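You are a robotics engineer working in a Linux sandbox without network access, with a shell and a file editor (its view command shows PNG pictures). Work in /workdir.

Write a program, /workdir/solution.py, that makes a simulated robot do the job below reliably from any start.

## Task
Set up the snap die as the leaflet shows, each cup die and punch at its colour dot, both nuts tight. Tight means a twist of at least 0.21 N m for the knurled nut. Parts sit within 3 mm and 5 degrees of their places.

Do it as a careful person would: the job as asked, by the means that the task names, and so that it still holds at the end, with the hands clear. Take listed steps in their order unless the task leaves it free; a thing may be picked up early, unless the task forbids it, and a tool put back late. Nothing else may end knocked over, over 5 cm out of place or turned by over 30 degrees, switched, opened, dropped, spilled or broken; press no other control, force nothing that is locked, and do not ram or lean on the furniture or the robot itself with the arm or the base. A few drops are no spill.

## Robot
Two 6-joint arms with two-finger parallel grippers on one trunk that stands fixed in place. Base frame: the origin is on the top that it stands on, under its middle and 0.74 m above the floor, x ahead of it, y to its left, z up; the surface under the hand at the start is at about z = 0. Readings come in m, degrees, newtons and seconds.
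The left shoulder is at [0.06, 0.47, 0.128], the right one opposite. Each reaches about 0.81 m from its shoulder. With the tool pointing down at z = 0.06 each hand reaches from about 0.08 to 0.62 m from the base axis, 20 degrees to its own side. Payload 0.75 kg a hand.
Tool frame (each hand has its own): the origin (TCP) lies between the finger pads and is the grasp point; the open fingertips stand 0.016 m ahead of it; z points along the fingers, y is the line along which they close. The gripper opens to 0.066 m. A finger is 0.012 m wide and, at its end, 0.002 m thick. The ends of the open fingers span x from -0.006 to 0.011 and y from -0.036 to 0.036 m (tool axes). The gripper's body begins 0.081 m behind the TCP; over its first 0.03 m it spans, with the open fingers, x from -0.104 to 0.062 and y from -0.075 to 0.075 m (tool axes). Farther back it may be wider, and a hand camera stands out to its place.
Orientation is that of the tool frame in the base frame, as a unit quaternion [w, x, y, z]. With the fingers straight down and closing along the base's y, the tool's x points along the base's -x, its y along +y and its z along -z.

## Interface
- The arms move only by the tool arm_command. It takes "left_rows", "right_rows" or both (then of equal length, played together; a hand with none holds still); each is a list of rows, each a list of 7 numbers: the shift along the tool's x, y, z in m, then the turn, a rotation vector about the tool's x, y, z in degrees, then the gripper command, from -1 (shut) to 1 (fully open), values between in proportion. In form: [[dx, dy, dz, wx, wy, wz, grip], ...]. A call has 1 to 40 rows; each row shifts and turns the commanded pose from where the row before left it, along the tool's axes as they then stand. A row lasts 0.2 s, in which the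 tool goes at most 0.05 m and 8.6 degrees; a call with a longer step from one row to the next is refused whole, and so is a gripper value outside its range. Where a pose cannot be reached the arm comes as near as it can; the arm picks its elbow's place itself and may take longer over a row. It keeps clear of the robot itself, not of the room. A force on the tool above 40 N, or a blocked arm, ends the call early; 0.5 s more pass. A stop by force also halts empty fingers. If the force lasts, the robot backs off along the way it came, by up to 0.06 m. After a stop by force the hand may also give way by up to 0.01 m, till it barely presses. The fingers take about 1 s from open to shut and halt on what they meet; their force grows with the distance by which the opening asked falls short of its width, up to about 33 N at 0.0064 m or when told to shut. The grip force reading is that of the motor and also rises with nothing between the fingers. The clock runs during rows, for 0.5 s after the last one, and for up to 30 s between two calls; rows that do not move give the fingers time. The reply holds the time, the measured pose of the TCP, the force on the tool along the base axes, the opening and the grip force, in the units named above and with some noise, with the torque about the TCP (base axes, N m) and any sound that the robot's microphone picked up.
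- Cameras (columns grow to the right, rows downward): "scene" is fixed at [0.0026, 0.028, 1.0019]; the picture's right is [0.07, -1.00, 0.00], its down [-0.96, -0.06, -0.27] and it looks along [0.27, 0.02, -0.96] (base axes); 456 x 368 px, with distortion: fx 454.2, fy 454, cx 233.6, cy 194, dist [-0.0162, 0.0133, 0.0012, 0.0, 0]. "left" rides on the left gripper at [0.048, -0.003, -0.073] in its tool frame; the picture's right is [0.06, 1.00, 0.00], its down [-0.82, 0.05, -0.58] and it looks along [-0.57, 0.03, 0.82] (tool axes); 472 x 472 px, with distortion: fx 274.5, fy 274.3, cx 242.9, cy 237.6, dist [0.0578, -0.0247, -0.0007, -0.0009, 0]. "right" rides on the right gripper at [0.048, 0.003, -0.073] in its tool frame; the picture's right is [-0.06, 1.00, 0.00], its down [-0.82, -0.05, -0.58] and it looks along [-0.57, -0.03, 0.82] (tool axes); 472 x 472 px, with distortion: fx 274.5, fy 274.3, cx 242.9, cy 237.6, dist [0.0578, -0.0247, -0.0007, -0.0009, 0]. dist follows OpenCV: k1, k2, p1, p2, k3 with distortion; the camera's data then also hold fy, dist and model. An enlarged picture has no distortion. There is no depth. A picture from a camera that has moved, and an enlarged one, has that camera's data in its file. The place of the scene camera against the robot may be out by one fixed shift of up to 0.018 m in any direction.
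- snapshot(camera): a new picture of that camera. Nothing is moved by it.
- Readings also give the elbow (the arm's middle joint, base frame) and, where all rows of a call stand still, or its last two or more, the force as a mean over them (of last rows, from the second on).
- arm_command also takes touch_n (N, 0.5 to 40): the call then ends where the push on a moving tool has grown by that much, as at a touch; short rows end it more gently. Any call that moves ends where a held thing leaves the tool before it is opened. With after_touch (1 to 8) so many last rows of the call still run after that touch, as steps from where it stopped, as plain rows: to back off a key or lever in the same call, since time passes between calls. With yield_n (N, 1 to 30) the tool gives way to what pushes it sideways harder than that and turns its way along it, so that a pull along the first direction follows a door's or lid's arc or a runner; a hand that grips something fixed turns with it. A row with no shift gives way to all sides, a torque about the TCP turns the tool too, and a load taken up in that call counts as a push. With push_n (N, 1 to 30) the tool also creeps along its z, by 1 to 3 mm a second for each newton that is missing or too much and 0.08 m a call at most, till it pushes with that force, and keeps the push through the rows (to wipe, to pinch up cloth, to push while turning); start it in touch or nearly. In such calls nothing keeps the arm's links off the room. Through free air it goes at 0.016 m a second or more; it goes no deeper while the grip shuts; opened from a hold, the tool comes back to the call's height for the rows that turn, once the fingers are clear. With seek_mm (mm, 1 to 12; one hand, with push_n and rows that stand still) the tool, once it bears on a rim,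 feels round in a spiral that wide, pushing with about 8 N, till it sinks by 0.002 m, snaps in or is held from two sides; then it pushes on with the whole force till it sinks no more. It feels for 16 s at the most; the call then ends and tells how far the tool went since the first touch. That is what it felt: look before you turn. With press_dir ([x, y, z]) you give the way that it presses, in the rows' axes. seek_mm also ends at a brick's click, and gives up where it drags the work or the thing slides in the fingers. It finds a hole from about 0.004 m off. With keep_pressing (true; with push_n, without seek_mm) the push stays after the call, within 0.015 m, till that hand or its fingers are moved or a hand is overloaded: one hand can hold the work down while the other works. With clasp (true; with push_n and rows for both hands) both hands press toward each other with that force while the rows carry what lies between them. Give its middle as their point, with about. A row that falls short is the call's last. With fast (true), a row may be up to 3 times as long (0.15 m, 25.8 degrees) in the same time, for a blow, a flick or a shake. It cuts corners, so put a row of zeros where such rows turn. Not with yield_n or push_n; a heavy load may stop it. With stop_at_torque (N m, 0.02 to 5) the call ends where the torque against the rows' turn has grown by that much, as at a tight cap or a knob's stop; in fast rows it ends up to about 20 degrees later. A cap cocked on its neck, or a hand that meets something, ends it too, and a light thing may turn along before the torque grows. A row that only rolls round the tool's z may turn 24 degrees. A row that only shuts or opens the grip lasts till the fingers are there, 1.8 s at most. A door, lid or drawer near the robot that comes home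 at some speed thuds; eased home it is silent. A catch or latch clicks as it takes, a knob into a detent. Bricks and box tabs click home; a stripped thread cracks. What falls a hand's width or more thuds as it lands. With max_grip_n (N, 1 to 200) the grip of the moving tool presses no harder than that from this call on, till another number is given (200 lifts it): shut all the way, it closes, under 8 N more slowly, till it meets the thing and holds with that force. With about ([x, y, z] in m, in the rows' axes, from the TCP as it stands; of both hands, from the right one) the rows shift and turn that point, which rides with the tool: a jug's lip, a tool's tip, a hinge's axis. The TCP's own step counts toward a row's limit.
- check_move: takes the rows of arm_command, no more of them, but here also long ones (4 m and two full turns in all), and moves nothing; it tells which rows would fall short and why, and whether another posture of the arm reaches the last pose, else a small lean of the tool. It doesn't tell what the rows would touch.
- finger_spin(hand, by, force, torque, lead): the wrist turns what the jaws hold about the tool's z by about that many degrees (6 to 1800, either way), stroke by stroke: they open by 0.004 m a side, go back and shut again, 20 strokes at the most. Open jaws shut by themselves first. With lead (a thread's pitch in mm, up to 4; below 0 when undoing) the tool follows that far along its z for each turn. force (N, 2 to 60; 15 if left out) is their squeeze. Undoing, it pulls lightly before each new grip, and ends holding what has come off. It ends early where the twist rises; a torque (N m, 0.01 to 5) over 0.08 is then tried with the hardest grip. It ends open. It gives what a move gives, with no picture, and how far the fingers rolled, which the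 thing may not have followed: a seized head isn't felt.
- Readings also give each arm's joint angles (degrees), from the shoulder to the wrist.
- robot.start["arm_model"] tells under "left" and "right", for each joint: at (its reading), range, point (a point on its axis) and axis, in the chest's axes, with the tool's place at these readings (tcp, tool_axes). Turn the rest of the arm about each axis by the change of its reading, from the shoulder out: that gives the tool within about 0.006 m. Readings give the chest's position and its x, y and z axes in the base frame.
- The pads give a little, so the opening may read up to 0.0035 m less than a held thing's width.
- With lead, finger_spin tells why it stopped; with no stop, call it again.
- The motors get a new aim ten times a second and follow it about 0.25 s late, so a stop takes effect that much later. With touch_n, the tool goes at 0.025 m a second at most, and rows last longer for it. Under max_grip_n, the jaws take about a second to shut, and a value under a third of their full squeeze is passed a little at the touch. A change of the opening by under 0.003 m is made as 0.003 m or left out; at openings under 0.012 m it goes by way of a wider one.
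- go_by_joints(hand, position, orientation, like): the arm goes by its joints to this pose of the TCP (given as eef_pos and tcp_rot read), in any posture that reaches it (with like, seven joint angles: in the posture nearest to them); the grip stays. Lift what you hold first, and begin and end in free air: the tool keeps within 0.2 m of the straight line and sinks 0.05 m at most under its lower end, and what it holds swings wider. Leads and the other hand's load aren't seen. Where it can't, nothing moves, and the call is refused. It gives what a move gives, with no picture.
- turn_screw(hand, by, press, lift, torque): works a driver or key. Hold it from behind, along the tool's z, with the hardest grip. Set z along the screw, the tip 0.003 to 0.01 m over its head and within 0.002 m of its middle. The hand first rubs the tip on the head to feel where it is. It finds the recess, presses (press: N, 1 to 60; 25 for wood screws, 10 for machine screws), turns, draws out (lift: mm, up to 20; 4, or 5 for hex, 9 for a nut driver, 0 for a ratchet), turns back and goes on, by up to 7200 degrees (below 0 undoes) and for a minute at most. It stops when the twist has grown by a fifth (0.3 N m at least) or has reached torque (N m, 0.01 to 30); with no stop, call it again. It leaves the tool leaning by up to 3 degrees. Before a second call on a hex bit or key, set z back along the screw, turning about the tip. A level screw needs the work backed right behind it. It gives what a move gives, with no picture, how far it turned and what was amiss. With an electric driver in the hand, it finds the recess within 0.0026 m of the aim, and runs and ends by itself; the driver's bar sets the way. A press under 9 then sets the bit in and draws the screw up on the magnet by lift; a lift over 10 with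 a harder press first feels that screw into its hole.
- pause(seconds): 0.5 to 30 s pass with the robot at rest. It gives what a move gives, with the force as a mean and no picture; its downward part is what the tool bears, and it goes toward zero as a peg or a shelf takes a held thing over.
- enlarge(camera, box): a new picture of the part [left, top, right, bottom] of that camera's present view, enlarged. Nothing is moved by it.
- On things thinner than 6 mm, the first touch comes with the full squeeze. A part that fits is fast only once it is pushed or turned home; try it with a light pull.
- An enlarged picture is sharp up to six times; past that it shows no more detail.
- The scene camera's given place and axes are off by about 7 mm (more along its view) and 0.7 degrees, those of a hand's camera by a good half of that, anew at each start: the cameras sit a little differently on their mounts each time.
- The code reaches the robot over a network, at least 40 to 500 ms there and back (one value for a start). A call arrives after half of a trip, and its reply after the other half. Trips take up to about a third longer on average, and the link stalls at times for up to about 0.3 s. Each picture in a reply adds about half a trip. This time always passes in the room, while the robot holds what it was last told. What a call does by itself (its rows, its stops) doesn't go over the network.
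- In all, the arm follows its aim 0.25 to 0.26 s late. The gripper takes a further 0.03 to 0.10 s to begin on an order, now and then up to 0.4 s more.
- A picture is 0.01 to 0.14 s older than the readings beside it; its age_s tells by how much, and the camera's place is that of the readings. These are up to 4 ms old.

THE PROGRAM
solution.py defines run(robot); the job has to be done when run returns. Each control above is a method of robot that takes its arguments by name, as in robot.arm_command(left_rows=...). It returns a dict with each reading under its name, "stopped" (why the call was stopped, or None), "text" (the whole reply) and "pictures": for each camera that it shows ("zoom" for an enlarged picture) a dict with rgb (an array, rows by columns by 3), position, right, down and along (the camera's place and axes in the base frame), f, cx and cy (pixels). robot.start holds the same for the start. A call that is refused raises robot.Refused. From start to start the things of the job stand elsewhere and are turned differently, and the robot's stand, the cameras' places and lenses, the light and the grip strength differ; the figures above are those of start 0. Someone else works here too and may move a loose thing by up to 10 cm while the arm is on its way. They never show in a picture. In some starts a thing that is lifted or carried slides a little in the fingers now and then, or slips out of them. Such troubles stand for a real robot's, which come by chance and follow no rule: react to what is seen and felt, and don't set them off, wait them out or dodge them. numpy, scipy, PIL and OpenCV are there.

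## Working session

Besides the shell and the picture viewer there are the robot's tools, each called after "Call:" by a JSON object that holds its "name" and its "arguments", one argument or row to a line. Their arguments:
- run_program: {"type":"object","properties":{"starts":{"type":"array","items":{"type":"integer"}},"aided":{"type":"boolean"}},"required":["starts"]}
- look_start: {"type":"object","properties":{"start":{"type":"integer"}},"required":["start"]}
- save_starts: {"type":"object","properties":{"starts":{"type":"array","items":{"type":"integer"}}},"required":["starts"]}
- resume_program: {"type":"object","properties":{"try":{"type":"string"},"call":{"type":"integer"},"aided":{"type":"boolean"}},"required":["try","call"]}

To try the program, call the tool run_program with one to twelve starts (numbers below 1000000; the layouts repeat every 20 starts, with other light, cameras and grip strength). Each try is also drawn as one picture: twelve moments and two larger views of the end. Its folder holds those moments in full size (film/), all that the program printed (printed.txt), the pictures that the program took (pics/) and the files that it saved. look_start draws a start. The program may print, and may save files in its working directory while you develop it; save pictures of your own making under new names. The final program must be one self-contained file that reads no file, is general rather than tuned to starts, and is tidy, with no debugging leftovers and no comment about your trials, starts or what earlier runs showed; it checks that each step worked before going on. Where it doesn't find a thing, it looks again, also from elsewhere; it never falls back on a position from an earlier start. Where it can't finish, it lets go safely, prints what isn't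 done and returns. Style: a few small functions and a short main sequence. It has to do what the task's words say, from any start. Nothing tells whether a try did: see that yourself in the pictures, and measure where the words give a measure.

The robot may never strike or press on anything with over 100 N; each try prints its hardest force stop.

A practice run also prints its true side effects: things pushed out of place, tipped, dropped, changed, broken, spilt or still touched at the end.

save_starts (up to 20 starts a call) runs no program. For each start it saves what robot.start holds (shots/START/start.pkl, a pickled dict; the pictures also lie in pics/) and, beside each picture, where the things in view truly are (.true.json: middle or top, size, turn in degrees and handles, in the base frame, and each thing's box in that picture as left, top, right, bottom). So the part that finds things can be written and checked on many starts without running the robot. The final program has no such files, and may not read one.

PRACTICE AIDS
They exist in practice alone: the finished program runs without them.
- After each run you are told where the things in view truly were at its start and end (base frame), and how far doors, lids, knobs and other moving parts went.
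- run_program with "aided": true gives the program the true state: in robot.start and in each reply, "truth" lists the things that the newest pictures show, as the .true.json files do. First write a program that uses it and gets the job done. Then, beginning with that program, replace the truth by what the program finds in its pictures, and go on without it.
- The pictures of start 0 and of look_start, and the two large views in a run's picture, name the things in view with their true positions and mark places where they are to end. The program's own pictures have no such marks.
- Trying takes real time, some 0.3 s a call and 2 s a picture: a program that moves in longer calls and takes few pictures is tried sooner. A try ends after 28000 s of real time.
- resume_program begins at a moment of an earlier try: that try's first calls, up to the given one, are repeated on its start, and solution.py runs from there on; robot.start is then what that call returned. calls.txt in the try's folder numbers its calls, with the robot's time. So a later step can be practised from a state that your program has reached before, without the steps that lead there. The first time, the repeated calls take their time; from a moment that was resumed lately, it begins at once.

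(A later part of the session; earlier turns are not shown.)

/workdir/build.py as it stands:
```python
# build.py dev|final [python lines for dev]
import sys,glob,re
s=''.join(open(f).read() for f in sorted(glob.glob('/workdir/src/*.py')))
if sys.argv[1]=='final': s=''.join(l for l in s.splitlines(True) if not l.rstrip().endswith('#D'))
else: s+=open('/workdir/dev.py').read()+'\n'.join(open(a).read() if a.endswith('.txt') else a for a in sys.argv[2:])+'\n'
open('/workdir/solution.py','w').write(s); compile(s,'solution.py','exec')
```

Call:
{"name": "run_program", "arguments": {
  "starts": [1000,1002,1006,1007,1008,1009,1011,1014,1015,1023,1037,1039],
  "aided": false
}}

```text
start 1000: the program ran to its end; ended at 928 s after 440 calls; force stops 0; side effects: none; picture: runs/038_start1000/film.png
truly, at the start (base frame, m): cup die middle [0.196, 0.284, 0.022], turned 152.0 degrees; snap punch middle [0.438, -0.299, 0.034], turned -167.0 degrees; cup die middle [0.192, 0.234, 0.022], turned -62.0 degrees; snap punch middle [0.464, -0.149, 0.034], turned 179.0 degrees; cup die middle [0.219, 0.358, 0.022], turned 162.0 degrees; snap punch middle [0.33, -0.186, 0.034], turned 68.0 degrees; die spring middle [0.273, 0.184, 0.032], turned 10.0 degrees; die spring middle [0.359, 0.191, 0.032], turned -164.0 degrees; edge guide middle [0.165, -0.066, 0.013], turned -61.0 degrees; punch plate middle [0.417, 0.151, 0.023], turned 82.0 degrees; knurled nut middle [0.285, -0.125, 0.016], turned -90.0 degrees; knurled nut middle [0.251, -0.219, 0.016], turned -54.0 degrees; die bolster middle [0.315, 0.055, 0.057], turned -90.0 degrees; snap die kit board middle [0.345, 0.055, 0.025], turned -90.0 degrees; snap die leaflet middle [0.612, 0.055, 0.133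], turned -90.0 degrees
truly, at the end (base frame, m): cup die middle [0.307, 0.089, 0.033], turned 157.0 degrees; snap punch middle [0.307, 0.088, 0.079], turned -96.0 degrees; cup die middle [0.307, 0.055, 0.033], turned -59.0 degrees; snap punch middle [0.307, 0.054, 0.079], turned -144.0 degrees; cup die middle [0.307, 0.021, 0.033], turned 144.0 degrees; snap punch middle [0.307, 0.021, 0.079], turned 59.0 degrees; die spring middle [0.307, -0.03, 0.053], turned 56.0 degrees; die spring middle [0.307, 0.14, 0.053], turned -164.0 degrees; edge guide middle [0.344, 0.055, 0.038], turned -90.0 degrees; punch plate middle [0.307, 0.054, 0.084], turned 90.0 degrees; knurled nut middle [0.307, 0.14, 0.099], turned -108.0 degrees; knurled nut middle [0.307, -0.03, 0.099], turned -115.0 degrees; orange t-shirt middle [0.351, -0.468, 0.038], its own corners (two of the hem, then the upper outer ends) [[0.359, -0.548, 0.006], [0.347, -0.477, 0.005], [0.449, -0.419, 0.005], [0.275, -0.523, 0.005]], the middle of its top edge [0.375, -0.381, 0.012], 20% lying open; pressing basket middle [0.36, -0.472, 0.05], turned 0.0 degrees; die bolster middle [0.315, 0.055, 0.057], turned -90.0 degrees; snap die kit board middle [0.345, 0.055, 0.025], turned -90.0 degrees
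The snap die is set up.

start 1002: the program ran to its end; ended at 988 s after 459 calls; force stops 0; side effects: none; picture: runs/038_start1002/film.png
truly, at the start (base frame, m): cup die middle [0.198, 0.194, 0.022], turned -7.0 degrees; snap punch middle [0.303, -0.357, 0.034], turned -45.0 degrees; cup die middle [0.244, 0.155, 0.022], turned -93.0 degrees; snap punch middle [0.415, -0.182, 0.034], turned 154.0 degrees; cup die middle [0.169, 0.245, 0.013], turned 119.0 degrees; snap punch middle [0.362, -0.246, 0.035], turned -23.0 degrees; die spring middle [0.354, 0.374, 0.032], turned -58.0 degrees; die spring middle [0.332, 0.205, 0.032], turned 102.0 degrees; edge guide middle [0.125, 0.05, 0.007], turned 110.0 degrees; punch plate middle [0.474, 0.088, 0.022], turned -97.0 degrees; knurled nut middle [0.226, -0.142, 0.016], turned 43.0 degrees; knurled nut middle [0.188, -0.222, 0.016], turned -98.0 degrees; die bolster middle [0.315, 0.005, 0.057], turned -90.0 degrees; snap die kit board middle [0.345, 0.005, 0.025], turned -90.0 degrees; snap die leaflet middle [0.62, 0.075, 0.133], turned -90.0 degrees
truly, at the end (base frame, m): cup die middle [0.307, 0.039, 0.033], turned -7.0 degrees; snap punch middle [0.307, 0.039, 0.079], turned 86.0 degrees; cup die middle [0.307, 0.005, 0.033], turned -92.0 degrees; snap punch middle [0.307, 0.005, 0.079], turned -173.0 degrees; cup die middle [0.307, -0.029, 0.033], turned 18.0 degrees; snap punch middle [0.307, -0.029, 0.079], turned -64.0 degrees; die spring middle [0.307, 0.09, 0.053], turned -51.0 degrees; die spring middle [0.307, -0.08, 0.053], turned 64.0 degrees; edge guide middle [0.344, 0.005, 0.038], turned 90.0 degrees; punch plate middle [0.307, 0.005, 0.084], turned -90.0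 degrees; knurled nut middle [0.307, 0.09, 0.099], turned 6.0 degrees; knurled nut middle [0.307, -0.08, 0.099], turned -131.0 degrees; orange t-shirt middle [0.351, -0.518, 0.038], its own corners (two of the hem, then the upper outer ends) [[0.359, -0.598, 0.006], [0.347, -0.527, 0.005], [0.449, -0.469, 0.005], [0.275, -0.573, 0.005]], the middle of its top edge [0.375, -0.431, 0.012], 20% lying open; pressing basket middle [0.36, -0.522, 0.05], turned 0.0 degrees; die bolster middle [0.315, 0.005, 0.057], turned -90.0 degrees; snap die kit board middle [0.345, 0.005, 0.025], turned -90.0 degrees
The snap die is set up.

start 1006: the program ran to its end; ended at 933 s after 432 calls; force stops 0; side effects: none; picture: runs/038_start1006/film.png
truly, at the start (base frame, m): cup die middle [0.285, 0.18, 0.024], turned -90.0 degrees; snap punch middle [0.312, -0.338, 0.034], turned 119.0 degrees; cup die middle [0.175, 0.165, 0.013], turned -43.0 degrees; snap punch middle [0.323, -0.221, 0.034], turned -179.0 degrees; cup die middle [0.255, 0.224, 0.022], turned 83.0 degrees; die spring middle [0.473, 0.278, 0.032], turned 90.0 degrees; die spring middle [0.379, 0.051, 0.032], turned -95.0 degrees; edge guide middle [0.172, 0.009, 0.013], turned -119.0 degrees; punch plate middle [0.435, -0.045, 0.025], turned -90.0 degrees; knurled nut middle [0.255, -0.246, 0.016], turned 31.0 degrees; knurled nut middle [0.285, -0.295, 0.016], turned -90.0 degrees; die bolster middle [0.315, -0.045, 0.057], turned -90.0 degrees; snap die kit board middle [0.345, -0.045, 0.025], turned -90.0 degrees; snap die leaflet middle [0.62, -0.066, 0.133], turned -89.0 degrees
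truly, at the end (base frame, m): cup die middle [0.307, -0.011, 0.033], turned -70.0 degrees; snap punch middle [0.307, -0.011, 0.079], turned 146.0 degrees; cup die middle [0.306, -0.045, 0.033], turned 76.0 degrees; snap punch middle [0.307, -0.044, 0.079], turned -157.0 degrees; cup die middle [0.306, -0.079, 0.033], turned 17.0 degrees; snap punch middle [0.307, -0.078, 0.079], turned -74.0 degrees; die spring middle [0.307, 0.04, 0.053], turned 110.0 degrees; die spring middle [0.307, -0.13, 0.053], turned -46.0 degrees; edge guide middle [0.343, -0.045, 0.038], turned -90.0 degrees; punch plate middle [0.307, -0.045, 0.084], turned -90.0 degrees; knurled nut middle [0.307, 0.04, 0.099], turned 83.0 degrees; knurled nut middle [0.307, -0.13, 0.099], turned -158.0 degrees; orange t-shirt middle [0.351, -0.568, 0.038], its own corners (two of the hem, then the upper outer ends) [[0.359, -0.648, 0.006], [0.347, -0.577, 0.005], [0.449, -0.519, 0.005], [0.275, -0.623, 0.005]], the middle of its top edge [0.375, -0.481, 0.012], 20% lying open; pressing basket middle [0.36, -0.572, 0.05], turned 0.0 degrees; die bolster middle [0.315, -0.045, 0.057], turned -90.0 degrees; snap die kit board middle [0.345, -0.045, 0.025], turned -90.0 degrees
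nut: it is not where it was
The snap die is set up.

start 1007: the program ran to its end; ended at 1045 s after 487 calls; force stops 0; side effects: none; picture: runs/038_start1007/film.png
truly, at the start (base frame, m): cup die middle [0.172, 0.197, 0.013], turned 1.0 degrees; snap punch middle [0.328, -0.347, 0.034], turned 138.0 degrees; cup die middle [0.206, 0.114, 0.022], turned -25.0 degrees; snap punch middle [0.413, -0.187, 0.034], turned -135.0 degrees; cup die middle [0.235, 0.308, 0.022], turned -146.0 degrees; die spring middle [0.42, 0.2, 0.032], turned -26.0 degrees; die spring middle [0.321, 0.197, 0.032], turned -37.0 degrees; edge guide middle [0.188, -0.07, 0.016], turned 14.0 degrees; punch plate middle [0.435, -0.045, 0.025], turned -90.0 degrees; knurled nut middle [0.243, -0.226, 0.016], turned -173.0 degrees; knurled nut middle [0.255, -0.287, 0.016], turned -112.0 degrees; die bolster middle [0.315, -0.045, 0.057], turned -90.0 degrees; snap die kit board middle [0.345, -0.045, 0.025], turned -90.0 degrees; snap die leaflet middle [0.618, -0.061, 0.133], turned -91.0 degrees
truly, at the end (base frame, m): cup die middle [0.307, -0.011, 0.033], turned -29.0 degrees; snap punch middle [0.307, -0.011, 0.079], turned 180.0 degrees; cup die middle [0.307, -0.045, 0.033], turned -83.0 degrees; snap punch middle [0.308, -0.045, 0.079], turned -126.0 degrees; cup die middle [0.307, -0.079, 0.033], turned 81.0 degrees; snap punch middle [0.307, -0.079, 0.079], turned -1.0 degrees; die spring middle [0.307, 0.04, 0.053], turned -81.0 degrees; edge guide middle [0.343, -0.045, 0.038], turned 90.0 degrees; punch plate middle [0.307, -0.045, 0.084], turned -90.0 degrees; knurled nut middle [0.307, 0.04, 0.099], turned -164.0 degrees; knurled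 nut middle [0.307, -0.13, 0.099], turned -179.0 degrees; orange t-shirt middle [0.351, -0.568, 0.038], its own corners (two of the hem, then the upper outer ends) [[0.359, -0.648, 0.006], [0.347, -0.577, 0.005], [0.449, -0.519, 0.005], [0.275, -0.623, 0.005]], the middle of its top edge [0.375, -0.481, 0.012], 20% lying open; pressing basket middle [0.36, -0.572, 0.05], turned 0.0 degrees; die bolster middle [0.315, -0.045, 0.057], turned -90.0 degrees; snap die kit board middle [0.345, -0.045, 0.025], turned -90.0 degrees
spring: it slipped out of the fingers
spring: it slipped out of the fingers
green punch: it slipped out of the fingers
The snap die is set up.

start 1008: the program ran to its end; ended at 1070 s after 360 calls; force stops 0; side effects: none; picture: runs/038_start1008/film.png
truly, at the start (base frame, m): cup die middle [0.178, 0.252, 0.013], turned 93.0 degrees; snap punch middle [0.419, -0.327, 0.034], turned -112.0 degrees; cup die middle [0.146, 0.168, 0.013], turned 52.0 degrees; snap punch middle [0.384, -0.116, 0.034], turned -166.0 degrees; cup die middle [0.282, 0.366, 0.022], turned 156.0 degrees; snap punch middle [0.347, -0.291, 0.034], turned 128.0 degrees; die spring middle [0.342, 0.332, 0.032], turned -77.0 degrees; die spring middle [0.34, 0.276, 0.032], turned 155.0 degrees; edge guide middle [0.169, -0.008, 0.007], turned -88.0 degrees; punch plate middle [0.464, -0.051, 0.024], turned 88.0 degrees; knurled nut middle [0.212, -0.17, 0.016], turned -23.0 degrees; knurled nut middle [0.292, -0.28, 0.016], turned -76.0 degrees; die bolster middle [0.315, 0.005, 0.057], turned -90.0 degrees; snap die kit board middle [0.345, 0.005, 0.025], turned -90.0 degrees; snap die leaflet middle [0.623, 0.034, 0.133], turned -90.0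 degrees
truly, at the end (base frame, m): cup die middle [0.307, 0.039, 0.033], turned 95.0 degrees; snap punch middle [0.419, -0.327, 0.034], turned -112.0 degrees; cup die middle [0.146, 0.168, 0.013], turned 52.0 degrees; snap punch middle [0.384, -0.116, 0.034], turned -166.0 degrees; cup die middle [0.307, -0.029, 0.033], turned 17.0 degrees; snap punch middle [0.347, -0.291, 0.034], turned 128.0 degrees; die spring middle [0.342, 0.332, 0.032], turned -77.0 degrees; die spring middle [0.34, 0.276, 0.032], turned 155.0 degrees; edge guide middle [0.169, -0.008, 0.007], turned -88.0 degrees; punch plate middle [0.464, -0.051, 0.024], turned 88.0 degrees; knurled nut middle [0.212, -0.17, 0.016], turned -23.0 degrees; knurled nut middle [0.292, -0.28, 0.016], turned -76.0 degrees; orange t-shirt middle [0.351, -0.518, 0.038], its own corners (two of the hem, then the upper outer ends) [[0.359, -0.598, 0.006], [0.347, -0.527, 0.005], [0.449, -0.469, 0.005], [0.275, -0.573, 0.005]], the middle of its top edge [0.375, -0.431, 0.012], 20% lying open; pressing basket middle [0.36, -0.522, 0.05], turned 0.0 degrees; die bolster middle [0.315, 0.005, 0.057], turned -90.0 degrees; snap die kit board middle [0.345, 0.005, 0.025], turned -90.0 degrees
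yellow cup die: it is not where it was
yellow cup die: it is not where it was
yellow cup die: it is not where it was
yellow cup die: it is not where it was
yellow cup die: it is not where it was
yellow cup die: it is not where it was
yellow cup die: it is not where it was
yellow cup die: it is not where it was
Stopped: the yellow cup die was not found.
Not in place: punch plate, edge guide, spring, spring, red punch, yellow punch, green punch, nut, nut, yellow cup die.

start 1009: the program ran to its end; ended at 1083 s after 487 calls; force stops 0; side effects: none; picture: runs/038_start1009/film.png
truly, at the start (base frame, m): cup die middle [0.23, 0.223, 0.022], turned 101.0 degrees; snap punch middle [0.314, -0.347, 0.034], turned -25.0 degrees; cup die middle [0.262, 0.145, 0.022], turned -99.0 degrees; snap punch middle [0.417, -0.208, 0.034], turned -61.0 degrees; cup die middle [0.237, 0.305, 0.022], turned -30.0 degrees; snap punch middle [0.426, -0.318, 0.034], turned -12.0 degrees; die spring middle [0.401, 0.296, 0.032], turned -69.0 degrees; die spring middle [0.391, 0.128, 0.032], turned -124.0 degrees; edge guide middle [0.132, -0.046, 0.007], turned 110.0 degrees; punch plate middle [0.435, -0.045, 0.025], turned -90.0 degrees; knurled nut middle [0.213, -0.214, 0.016], turned -107.0 degrees; knurled nut middle [0.26, -0.306, 0.016], turned -100.0 degrees; die bolster middle [0.315, -0.045, 0.057], turned -90.0 degrees; snap die kit board middle [0.345, -0.045, 0.025], turned -90.0 degrees; snap die leaflet middle [0.618, -0.025, 0.133], turned -88.0 degrees
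truly, at the end (base frame, m): cup die middle [0.306, -0.011, 0.033], turned 44.0 degrees; snap punch middle [0.307, -0.011, 0.079], turned 35.0 degrees; cup die middle [0.307, -0.045, 0.033], turned 10.0 degrees; snap punch middle [0.307, -0.045, 0.079], turned -43.0 degrees; cup die middle [0.306, -0.078, 0.033], turned -163.0 degrees; snap punch middle [0.306, -0.079, 0.079], turned -2.0 degrees; die spring middle [0.306, 0.041, 0.053], turned -36.0 degrees; die spring middle [0.306, -0.131, 0.053], turned -179.0 degrees; edge guide middle [0.343, -0.045, 0.038], turned 89.0 degrees; punch plate middle [0.306, -0.045, 0.084], turned -90.0 degrees; knurled nut middle [0.306, 0.04, 0.099], turned -101.0 degrees; knurled nut middle [0.306, -0.13, 0.099], turned -179.0 degrees; orange t-shirt middle [0.351, -0.568, 0.038], its own corners (two of the hem, then the upper outer ends) [[0.359, -0.648, 0.006], [0.347, -0.577, 0.005], [0.449, -0.519, 0.005], [0.275, -0.623, 0.005]], the middle of its top edge [0.375, -0.481, 0.012], 20% lying open; pressing basket middle [0.36, -0.572, 0.05], turned 0.0 degrees; die bolster middle [0.314, -0.045, 0.057], turned -90.0 degrees; snap die kit board middle [0.345, -0.045, 0.025], turned -90.0 degrees
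spring: it slipped out of the fingers
spring: the fingers could not get at it
spring: the fingers met something
nut: it is not where it was
The snap die is set up.

start 1011: the program ran to its end; ended at 1006 s after 463 calls; force stops 0; side effects: none; picture: runs/038_start1011/film.png
truly, at the start (base frame, m): cup die middle [0.168, 0.185, 0.013], turned 131.0 degrees; snap punch middle [0.383, -0.402, 0.034], turned 23.0 degrees; cup die middle [0.278, 0.098, 0.022], turned -33.0 degrees; snap punch middle [0.328, -0.179, 0.034], turned -25.0 degrees; cup die middle [0.219, 0.254, 0.022], turned 65.0 degrees; snap punch middle [0.364, -0.32, 0.036], turned 139.0 degrees; die spring middle [0.339, 0.305, 0.032], turned 41.0 degrees; die spring middle [0.406, 0.203, 0.032], turned 16.0 degrees; edge guide middle [0.23, -0.243, 0.016], turned -99.0 degrees; punch plate middle [0.456, -0.18, 0.022], turned -84.0 degrees; knurled nut middle [0.175, -0.241, 0.011], turned -47.0 degrees; die bolster middle [0.315, -0.045, 0.057], turned -90.0 degrees; snap die kit board middle [0.345, -0.045, 0.025], turned -90.0 degrees; snap die leaflet middle [0.612, -0.045, 0.133], turned -90.0 degrees
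truly, at the end (base frame, m): cup die middle [0.307, -0.011, 0.033], turned 59.0 degrees; snap punch middle [0.307, -0.011, 0.079], turned -1.0 degrees; cup die middle [0.307, -0.045, 0.033], turned 3.0 degrees; snap punch middle [0.307, -0.046, 0.079], turned -4.0 degrees; cup die middle [0.307, -0.079, 0.033], turned -45.0 degrees; snap punch middle [0.306, -0.079, 0.079], turned 147.0 degrees; die spring middle [0.308, 0.04, 0.053], turned 32.0 degrees; die spring middle [0.307, -0.13, 0.053], turned 31.0 degrees; edge guide middle [0.343, -0.045, 0.038], turned -90.0 degrees; punch plate middle [0.307, -0.045, 0.084], turned -90.0 degrees; knurled nut middle [0.307, 0.04, 0.099], turned 137.0 degrees; knurled nut middle [0.307, -0.13, 0.099], turned 0.0 degrees; orange t-shirt middle [0.351, -0.568, 0.038], its own corners (two of the hem, then the upper outer ends) [[0.359, -0.648, 0.006], [0.347, -0.577, 0.005], [0.449, -0.519, 0.005], [0.275, -0.623, 0.005]], the middle of its top edge [0.375, -0.481, 0.012], 20% lying open; pressing basket middle [0.36, -0.572, 0.05], turned 0.0 degrees; die bolster middle [0.315, -0.045, 0.057], turned -90.0 degrees; snap die kit board middle [0.345, -0.045, 0.025], turned -90.0 degrees
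The snap die is set up.

start 1014: the program ran to its end; ended at 1716 s after 604 calls; force stops 0; side effects: none; picture: runs/038_start1014/film.png
truly, at the start (base frame, m): cup die middle [0.239, 0.22, 0.022], turned -115.0 degrees; snap punch middle [0.343, -0.335, 0.034], turned 20.0 degrees; cup die middle [0.141, 0.104, 0.013], turned 44.0 degrees; snap punch middle [0.436, -0.183, 0.034], turned -71.0 degrees; cup die middle [0.249, 0.301, 0.022], turned 28.0 degrees; snap punch middle [0.44, -0.267, 0.034], turned -150.0 degrees; die spring middle [0.477, 0.25, 0.032], turned -153.0 degrees; die spring middle [0.329, 0.175, 0.032], turned -76.0 degrees; edge guide middle [0.111, -0.095, 0.007], turned -114.0 degrees; punch plate middle [0.435, -0.045, 0.025], turned -90.0 degrees; knurled nut middle [0.284, -0.244, 0.016], turned 139.0 degrees; knurled nut middle [0.285, -0.295, 0.016], turned -90.0 degrees; die bolster middle [0.315, -0.045, 0.057], turned -90.0 degrees; snap die kit board middle [0.345, -0.045, 0.025], turned -90.0 degrees; snap die leaflet middle [0.612, -0.045, 0.133], turned -90.0 degrees
truly, at the end (base frame, m): cup die middle [0.307, -0.011, 0.033], turned -134.0 degrees; snap punch middle [0.308, -0.011, 0.079], turned 123.0 degrees; cup die middle [0.308, -0.045, 0.033], turned -105.0 degrees; snap punch middle [0.308, -0.044, 0.079], turned -61.0 degrees; cup die middle [0.308, -0.079, 0.033], turned -105.0 degrees; snap punch middle [0.308, -0.079, 0.079], turned -148.0 degrees; die spring middle [0.308, 0.04, 0.053], turned -161.0 degrees; die spring middle [0.308, -0.13, 0.053], turned -60.0 degrees; edge guide middle [0.345, -0.045, 0.038], turned -90.0 degrees; punch plate middle [0.308, -0.044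, 0.084], turned -90.0 degrees; knurled nut middle [0.308, 0.04, 0.099], turned -177.0 degrees; knurled nut middle [0.308, -0.13, 0.099], turned -120.0 degrees; orange t-shirt middle [0.351, -0.568, 0.038], its own corners (two of the hem, then the upper outer ends) [[0.359, -0.648, 0.006], [0.347, -0.577, 0.005], [0.449, -0.519, 0.005], [0.275, -0.623, 0.005]], the middle of its top edge [0.375, -0.481, 0.012], 20% lying open; pressing basket middle [0.36, -0.572, 0.05], turned 0.0 degrees; die bolster middle [0.316, -0.045, 0.057], turned -90.0 degrees; snap die kit board middle [0.345, -0.045, 0.025], turned -90.0 degrees
yellow cup die: it does not sit right
yellow cup die: it slipped out of the fingers
green cup die: it is not where it was
green cup die: the fingers could not get at it
green cup die: the fingers met something
green cup die: the fingers met something
The snap die is set up.

start 1015: the program ran to its end; ended at 991 s after 442 calls; force stops 0; side effects: none; picture: runs/038_start1015/film.png
truly, at the start (base frame, m): cup die middle [0.285, 0.18, 0.024], turned -90.0 degrees; snap punch middle [0.352, -0.334, 0.034], turned -19.0 degrees; cup die middle [0.218, 0.151, 0.022], turned 169.0 degrees; snap punch middle [0.41, -0.137, 0.034], turned -86.0 degrees; cup die middle [0.253, 0.323, 0.022], turned -62.0 degrees; snap punch middle [0.439, -0.285, 0.034], turned -72.0 degrees; die spring middle [0.436, 0.268, 0.032], turned -109.0 degrees; die spring middle [0.349, 0.145, 0.032], turned 65.0 degrees; edge guide middle [0.204, -0.113, 0.016], turned 144.0 degrees; punch plate middle [0.474, 0.042, 0.021], turned -88.0 degrees; knurled nut middle [0.263, -0.19, 0.016], turned -25.0 degrees; knurled nut middle [0.236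, -0.24, 0.016], turned -167.0 degrees; die bolster middle [0.315, -0.045, 0.057], turned -90.0 degrees; snap die kit board middle [0.345, -0.045, 0.025], turned -90.0 degrees; snap die leaflet middle [0.612, -0.045, 0.133], turned -90.0 degrees
truly, at the end (base frame, m): cup die middle [0.307, -0.011, 0.033], turned -63.0 degrees; snap punch middle [0.306, -0.011, 0.079], turned 42.0 degrees; cup die middle [0.307, -0.045, 0.033], turned 167.0 degrees; snap punch middle [0.307, -0.046, 0.079], turned -105.0 degrees; cup die middle [0.307, -0.079, 0.033], turned 9.0 degrees; snap punch middle [0.306, -0.079, 0.079], turned -40.0 degrees; die spring middle [0.306, 0.04, 0.053], turned -132.0 degrees; die spring middle [0.306, -0.13, 0.053], turned 29.0 degrees; edge guide middle [0.344, -0.046, 0.038], turned 90.0 degrees; punch plate middle [0.307, -0.045, 0.084], turned -90.0 degrees; knurled nut middle [0.307, 0.04, 0.099], turned -80.0 degrees; knurled nut middle [0.307, -0.13, 0.099], turned 163.0 degrees; orange t-shirt middle [0.351, -0.568, 0.038], its own corners (two of the hem, then the upper outer ends) [[0.359, -0.648, 0.006], [0.347, -0.577, 0.005], [0.449, -0.519, 0.005], [0.275, -0.623, 0.005]], the middle of its top edge [0.375, -0.481, 0.012], 20% lying open; pressing basket middle [0.36, -0.572, 0.05], turned 0.0 degrees; die bolster middle [0.315, -0.045, 0.057], turned -90.0 degrees; snap die kit board middle [0.345, -0.045, 0.025], turned -90.0 degrees
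punch plate: the fingers could not get at it
The snap die is set up.

start 1023: the program ran to its end; ended at 1091 s after 456 calls; force stops 0; side effects: none; picture: runs/038_start1023/film.png
truly, at the start (base frame, m): cup die middle [0.206, 0.211, 0.022], turned 34.0 degrees; snap punch middle [0.389, -0.411, 0.034], turned -62.0 degrees; cup die middle [0.258, 0.099, 0.022], turned -124.0 degrees; snap punch middle [0.381, -0.207, 0.034], turned -113.0 degrees; cup die middle [0.227, 0.263, 0.022], turned -138.0 degrees; snap punch middle [0.422, -0.283, 0.034], turned 95.0 degrees; die spring middle [0.452, 0.327, 0.032], turned -19.0 degrees; die spring middle [0.315, 0.24, 0.032], turned 9.0 degrees; edge guide middle [0.197, 0.015, 0.016], turned 176.0 degrees; punch plate middle [0.456, 0.045, 0.023], turned 78.0 degrees; knurled nut middle [0.217, -0.22, 0.016], turned 26.0 degrees; knurled nut middle [0.232, -0.335, 0.016], turned 50.0 degrees; die bolster middle [0.315, -0.045, 0.057], turned -90.0 degrees; snap die kit board middle [0.345, -0.045, 0.025], turned -90.0 degrees; snap die leaflet middle [0.617, -0.071, 0.133], turned -91.0 degrees
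truly, at the end (base frame, m): cup die middle [0.307, -0.011, 0.033], turned 4.0 degrees; snap punch middle [0.307, -0.011, 0.079], turned -84.0 degrees; cup die middle [0.307, -0.045, 0.033], turned 166.0 degrees; snap punch middle [0.307, -0.045, 0.079], turned -114.0 degrees; cup die middle [0.307, -0.079, 0.033], turned 111.0 degrees; snap punch middle [0.306, -0.079, 0.079], turned 115.0 degrees; die spring middle [0.307, 0.041, 0.053], turned -29.0 degrees; die spring middle [0.306, -0.13, 0.053], turned -16.0 degrees; edge guide middle [0.344, -0.045, 0.038], turned -90.0 degrees; punch plate middle [0.307, -0.045, 0.084], turned 90.0 degrees; knurled nut middle [0.307, 0.04, 0.099], turned -70.0 degrees; knurled nut middle [0.307, -0.13, 0.099], turned 40.0 degrees; orange t-shirt middle [0.351, -0.568, 0.038], its own corners (two of the hem, then the upper outer ends) [[0.359, -0.648, 0.006], [0.347, -0.577, 0.005], [0.449, -0.519, 0.005], [0.275, -0.623, 0.005]], the middle of its top edge [0.375, -0.481, 0.012], 20% lying open; pressing basket middle [0.36, -0.572, 0.05], turned 0.0 degrees; die bolster middle [0.315, -0.045, 0.057], turned -90.0 degrees; snap die kit board middle [0.345, -0.045, 0.025], turned -90.0 degrees
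The snap die is set up.

start 1037: the program ran to its end; ended at 1215 s after 507 calls; force stops 0; side effects: none; picture: runs/038_start1037/film.png
truly, at the start (base frame, m): cup die middle [0.158, 0.116, 0.013], turned 93.0 degrees; snap punch middle [0.307, -0.39, 0.034], turned 85.0 degrees; cup die middle [0.208, 0.092, 0.022], turned 95.0 degrees; snap punch middle [0.309, -0.209, 0.034], turned -84.0 degrees; cup die middle [0.197, 0.233, 0.022], turned 28.0 degrees; snap punch middle [0.355, -0.339, 0.034], turned 116.0 degrees; die spring middle [0.459, 0.271, 0.032], turned -43.0 degrees; die spring middle [0.366, 0.133, 0.032], turned 115.0 degrees; edge guide middle [0.145, -0.007, 0.007], turned 106.0 degrees; punch plate middle [0.427, -0.063, 0.025], turned 103.0 degrees; knurled nut middle [0.221, -0.174, 0.016], turned -47.0 degrees; knurled nut middle [0.187, -0.316, 0.016], turned -49.0 degrees; die bolster middle [0.315, -0.045, 0.057], turned -90.0 degrees; snap die kit board middle [0.345, -0.045, 0.025], turned -90.0 degrees; snap die leaflet middle [0.621, -0.123, 0.133], turned -89.0 degrees
truly, at the end (base frame, m): cup die middle [0.307, -0.011, 0.033], turned 58.0 degrees; snap punch middle [0.307, -0.01, 0.079], turned 44.0 degrees; cup die middle [0.307, -0.045, 0.033], turned 25.0 degrees; snap punch middle [0.307, -0.044, 0.079], turned -67.0 degrees; cup die middle [0.307, -0.079, 0.033], turned 127.0 degrees; snap punch middle [0.307, -0.078, 0.079], turned 156.0 degrees; die spring middle [0.307, 0.041, 0.053], turned -61.0 degrees; die spring middle [0.307, -0.129, 0.053], turned 120.0 degrees; edge guide middle [0.344, -0.045, 0.038], turned -90.0 degrees; punch plate middle [0.307, -0.044, 0.084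], turned 90.0 degrees; knurled nut middle [0.307, 0.04, 0.099], turned 34.0 degrees; knurled nut middle [0.307, -0.13, 0.099], turned -100.0 degrees; orange t-shirt middle [0.351, -0.568, 0.038], its own corners (two of the hem, then the upper outer ends) [[0.359, -0.648, 0.006], [0.347, -0.577, 0.005], [0.449, -0.519, 0.005], [0.275, -0.623, 0.005]], the middle of its top edge [0.375, -0.481, 0.012], 20% lying open; pressing basket middle [0.36, -0.572, 0.05], turned 0.0 degrees; die bolster middle [0.315, -0.045, 0.057], turned -90.0 degrees; snap die kit board middle [0.345, -0.045, 0.025], turned -90.0 degrees
edge guide: the arm was stopped on its way
The snap die is set up.

start 1039: the program ran to its end; ended at 1014 s after 450 calls; force stops 0; side effects: none; picture: runs/038_start1039/film.png
truly, at the start (base frame, m): cup die middle [0.228, 0.136, 0.022], turned 123.0 degrees; snap punch middle [0.347, -0.373, 0.034], turned 134.0 degrees; cup die middle [0.175, 0.097, 0.013], turned -34.0 degrees; snap punch middle [0.333, -0.18, 0.034], turned 69.0 degrees; cup die middle [0.204, 0.196, 0.022], turned -34.0 degrees; snap punch middle [0.331, -0.279, 0.034], turned 116.0 degrees; die spring middle [0.314, 0.324, 0.032], turned -85.0 degrees; die spring middle [0.354, 0.112, 0.032], turned -4.0 degrees; edge guide middle [0.186, -0.134, 0.016], turned 177.0 degrees; punch plate middle [0.414, 0.006, 0.025], turned -79.0 degrees; knurled nut middle [0.279, -0.206, 0.016], turned -94.0 degrees; knurled nut middle [0.198, -0.268, 0.016], turned -115.0 degrees; die bolster middle [0.315, -0.045, 0.057], turned -90.0 degrees; snap die kit board middle [0.345, -0.045, 0.025], turned -90.0 degrees; snap die leaflet middle [0.616, -0.044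, 0.133], turned -89.0 degrees
truly, at the end (base frame, m): cup die middle [0.307, -0.011, 0.033], turned 84.0 degrees; snap punch middle [0.307, -0.011, 0.079], turned 63.0 degrees; cup die middle [0.307, -0.045, 0.033], turned -104.0 degrees; snap punch middle [0.307, -0.045, 0.079], turned 76.0 degrees; cup die middle [0.307, -0.079, 0.033], turned -105.0 degrees; snap punch middle [0.307, -0.079, 0.079], turned 106.0 degrees; die spring middle [0.307, 0.04, 0.053], turned -74.0 degrees; die spring middle [0.307, -0.13, 0.053], turned -45.0 degrees; edge guide middle [0.344, -0.046, 0.038], turned -90.0 degrees; punch plate middle [0.307, -0.045, 0.084], turned -90.0 degrees; knurled nut middle [0.307, 0.04, 0.099], turned -119.0 degrees; knurled nut middle [0.307, -0.13, 0.099], turned -117.0 degrees; orange t-shirt middle [0.351, -0.568, 0.038], its own corners (two of the hem, then the upper outer ends) [[0.359, -0.648, 0.006], [0.347, -0.577, 0.005], [0.449, -0.519, 0.005], [0.275, -0.623, 0.005]], the middle of its top edge [0.375, -0.481, 0.012], 20% lying open; pressing basket middle [0.36, -0.572, 0.05], turned 0.0 degrees; die bolster middle [0.315, -0.045, 0.057], turned -90.0 degrees; snap die kit board middle [0.345, -0.045, 0.025], turned -90.0 degrees
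The snap die is set up.
```

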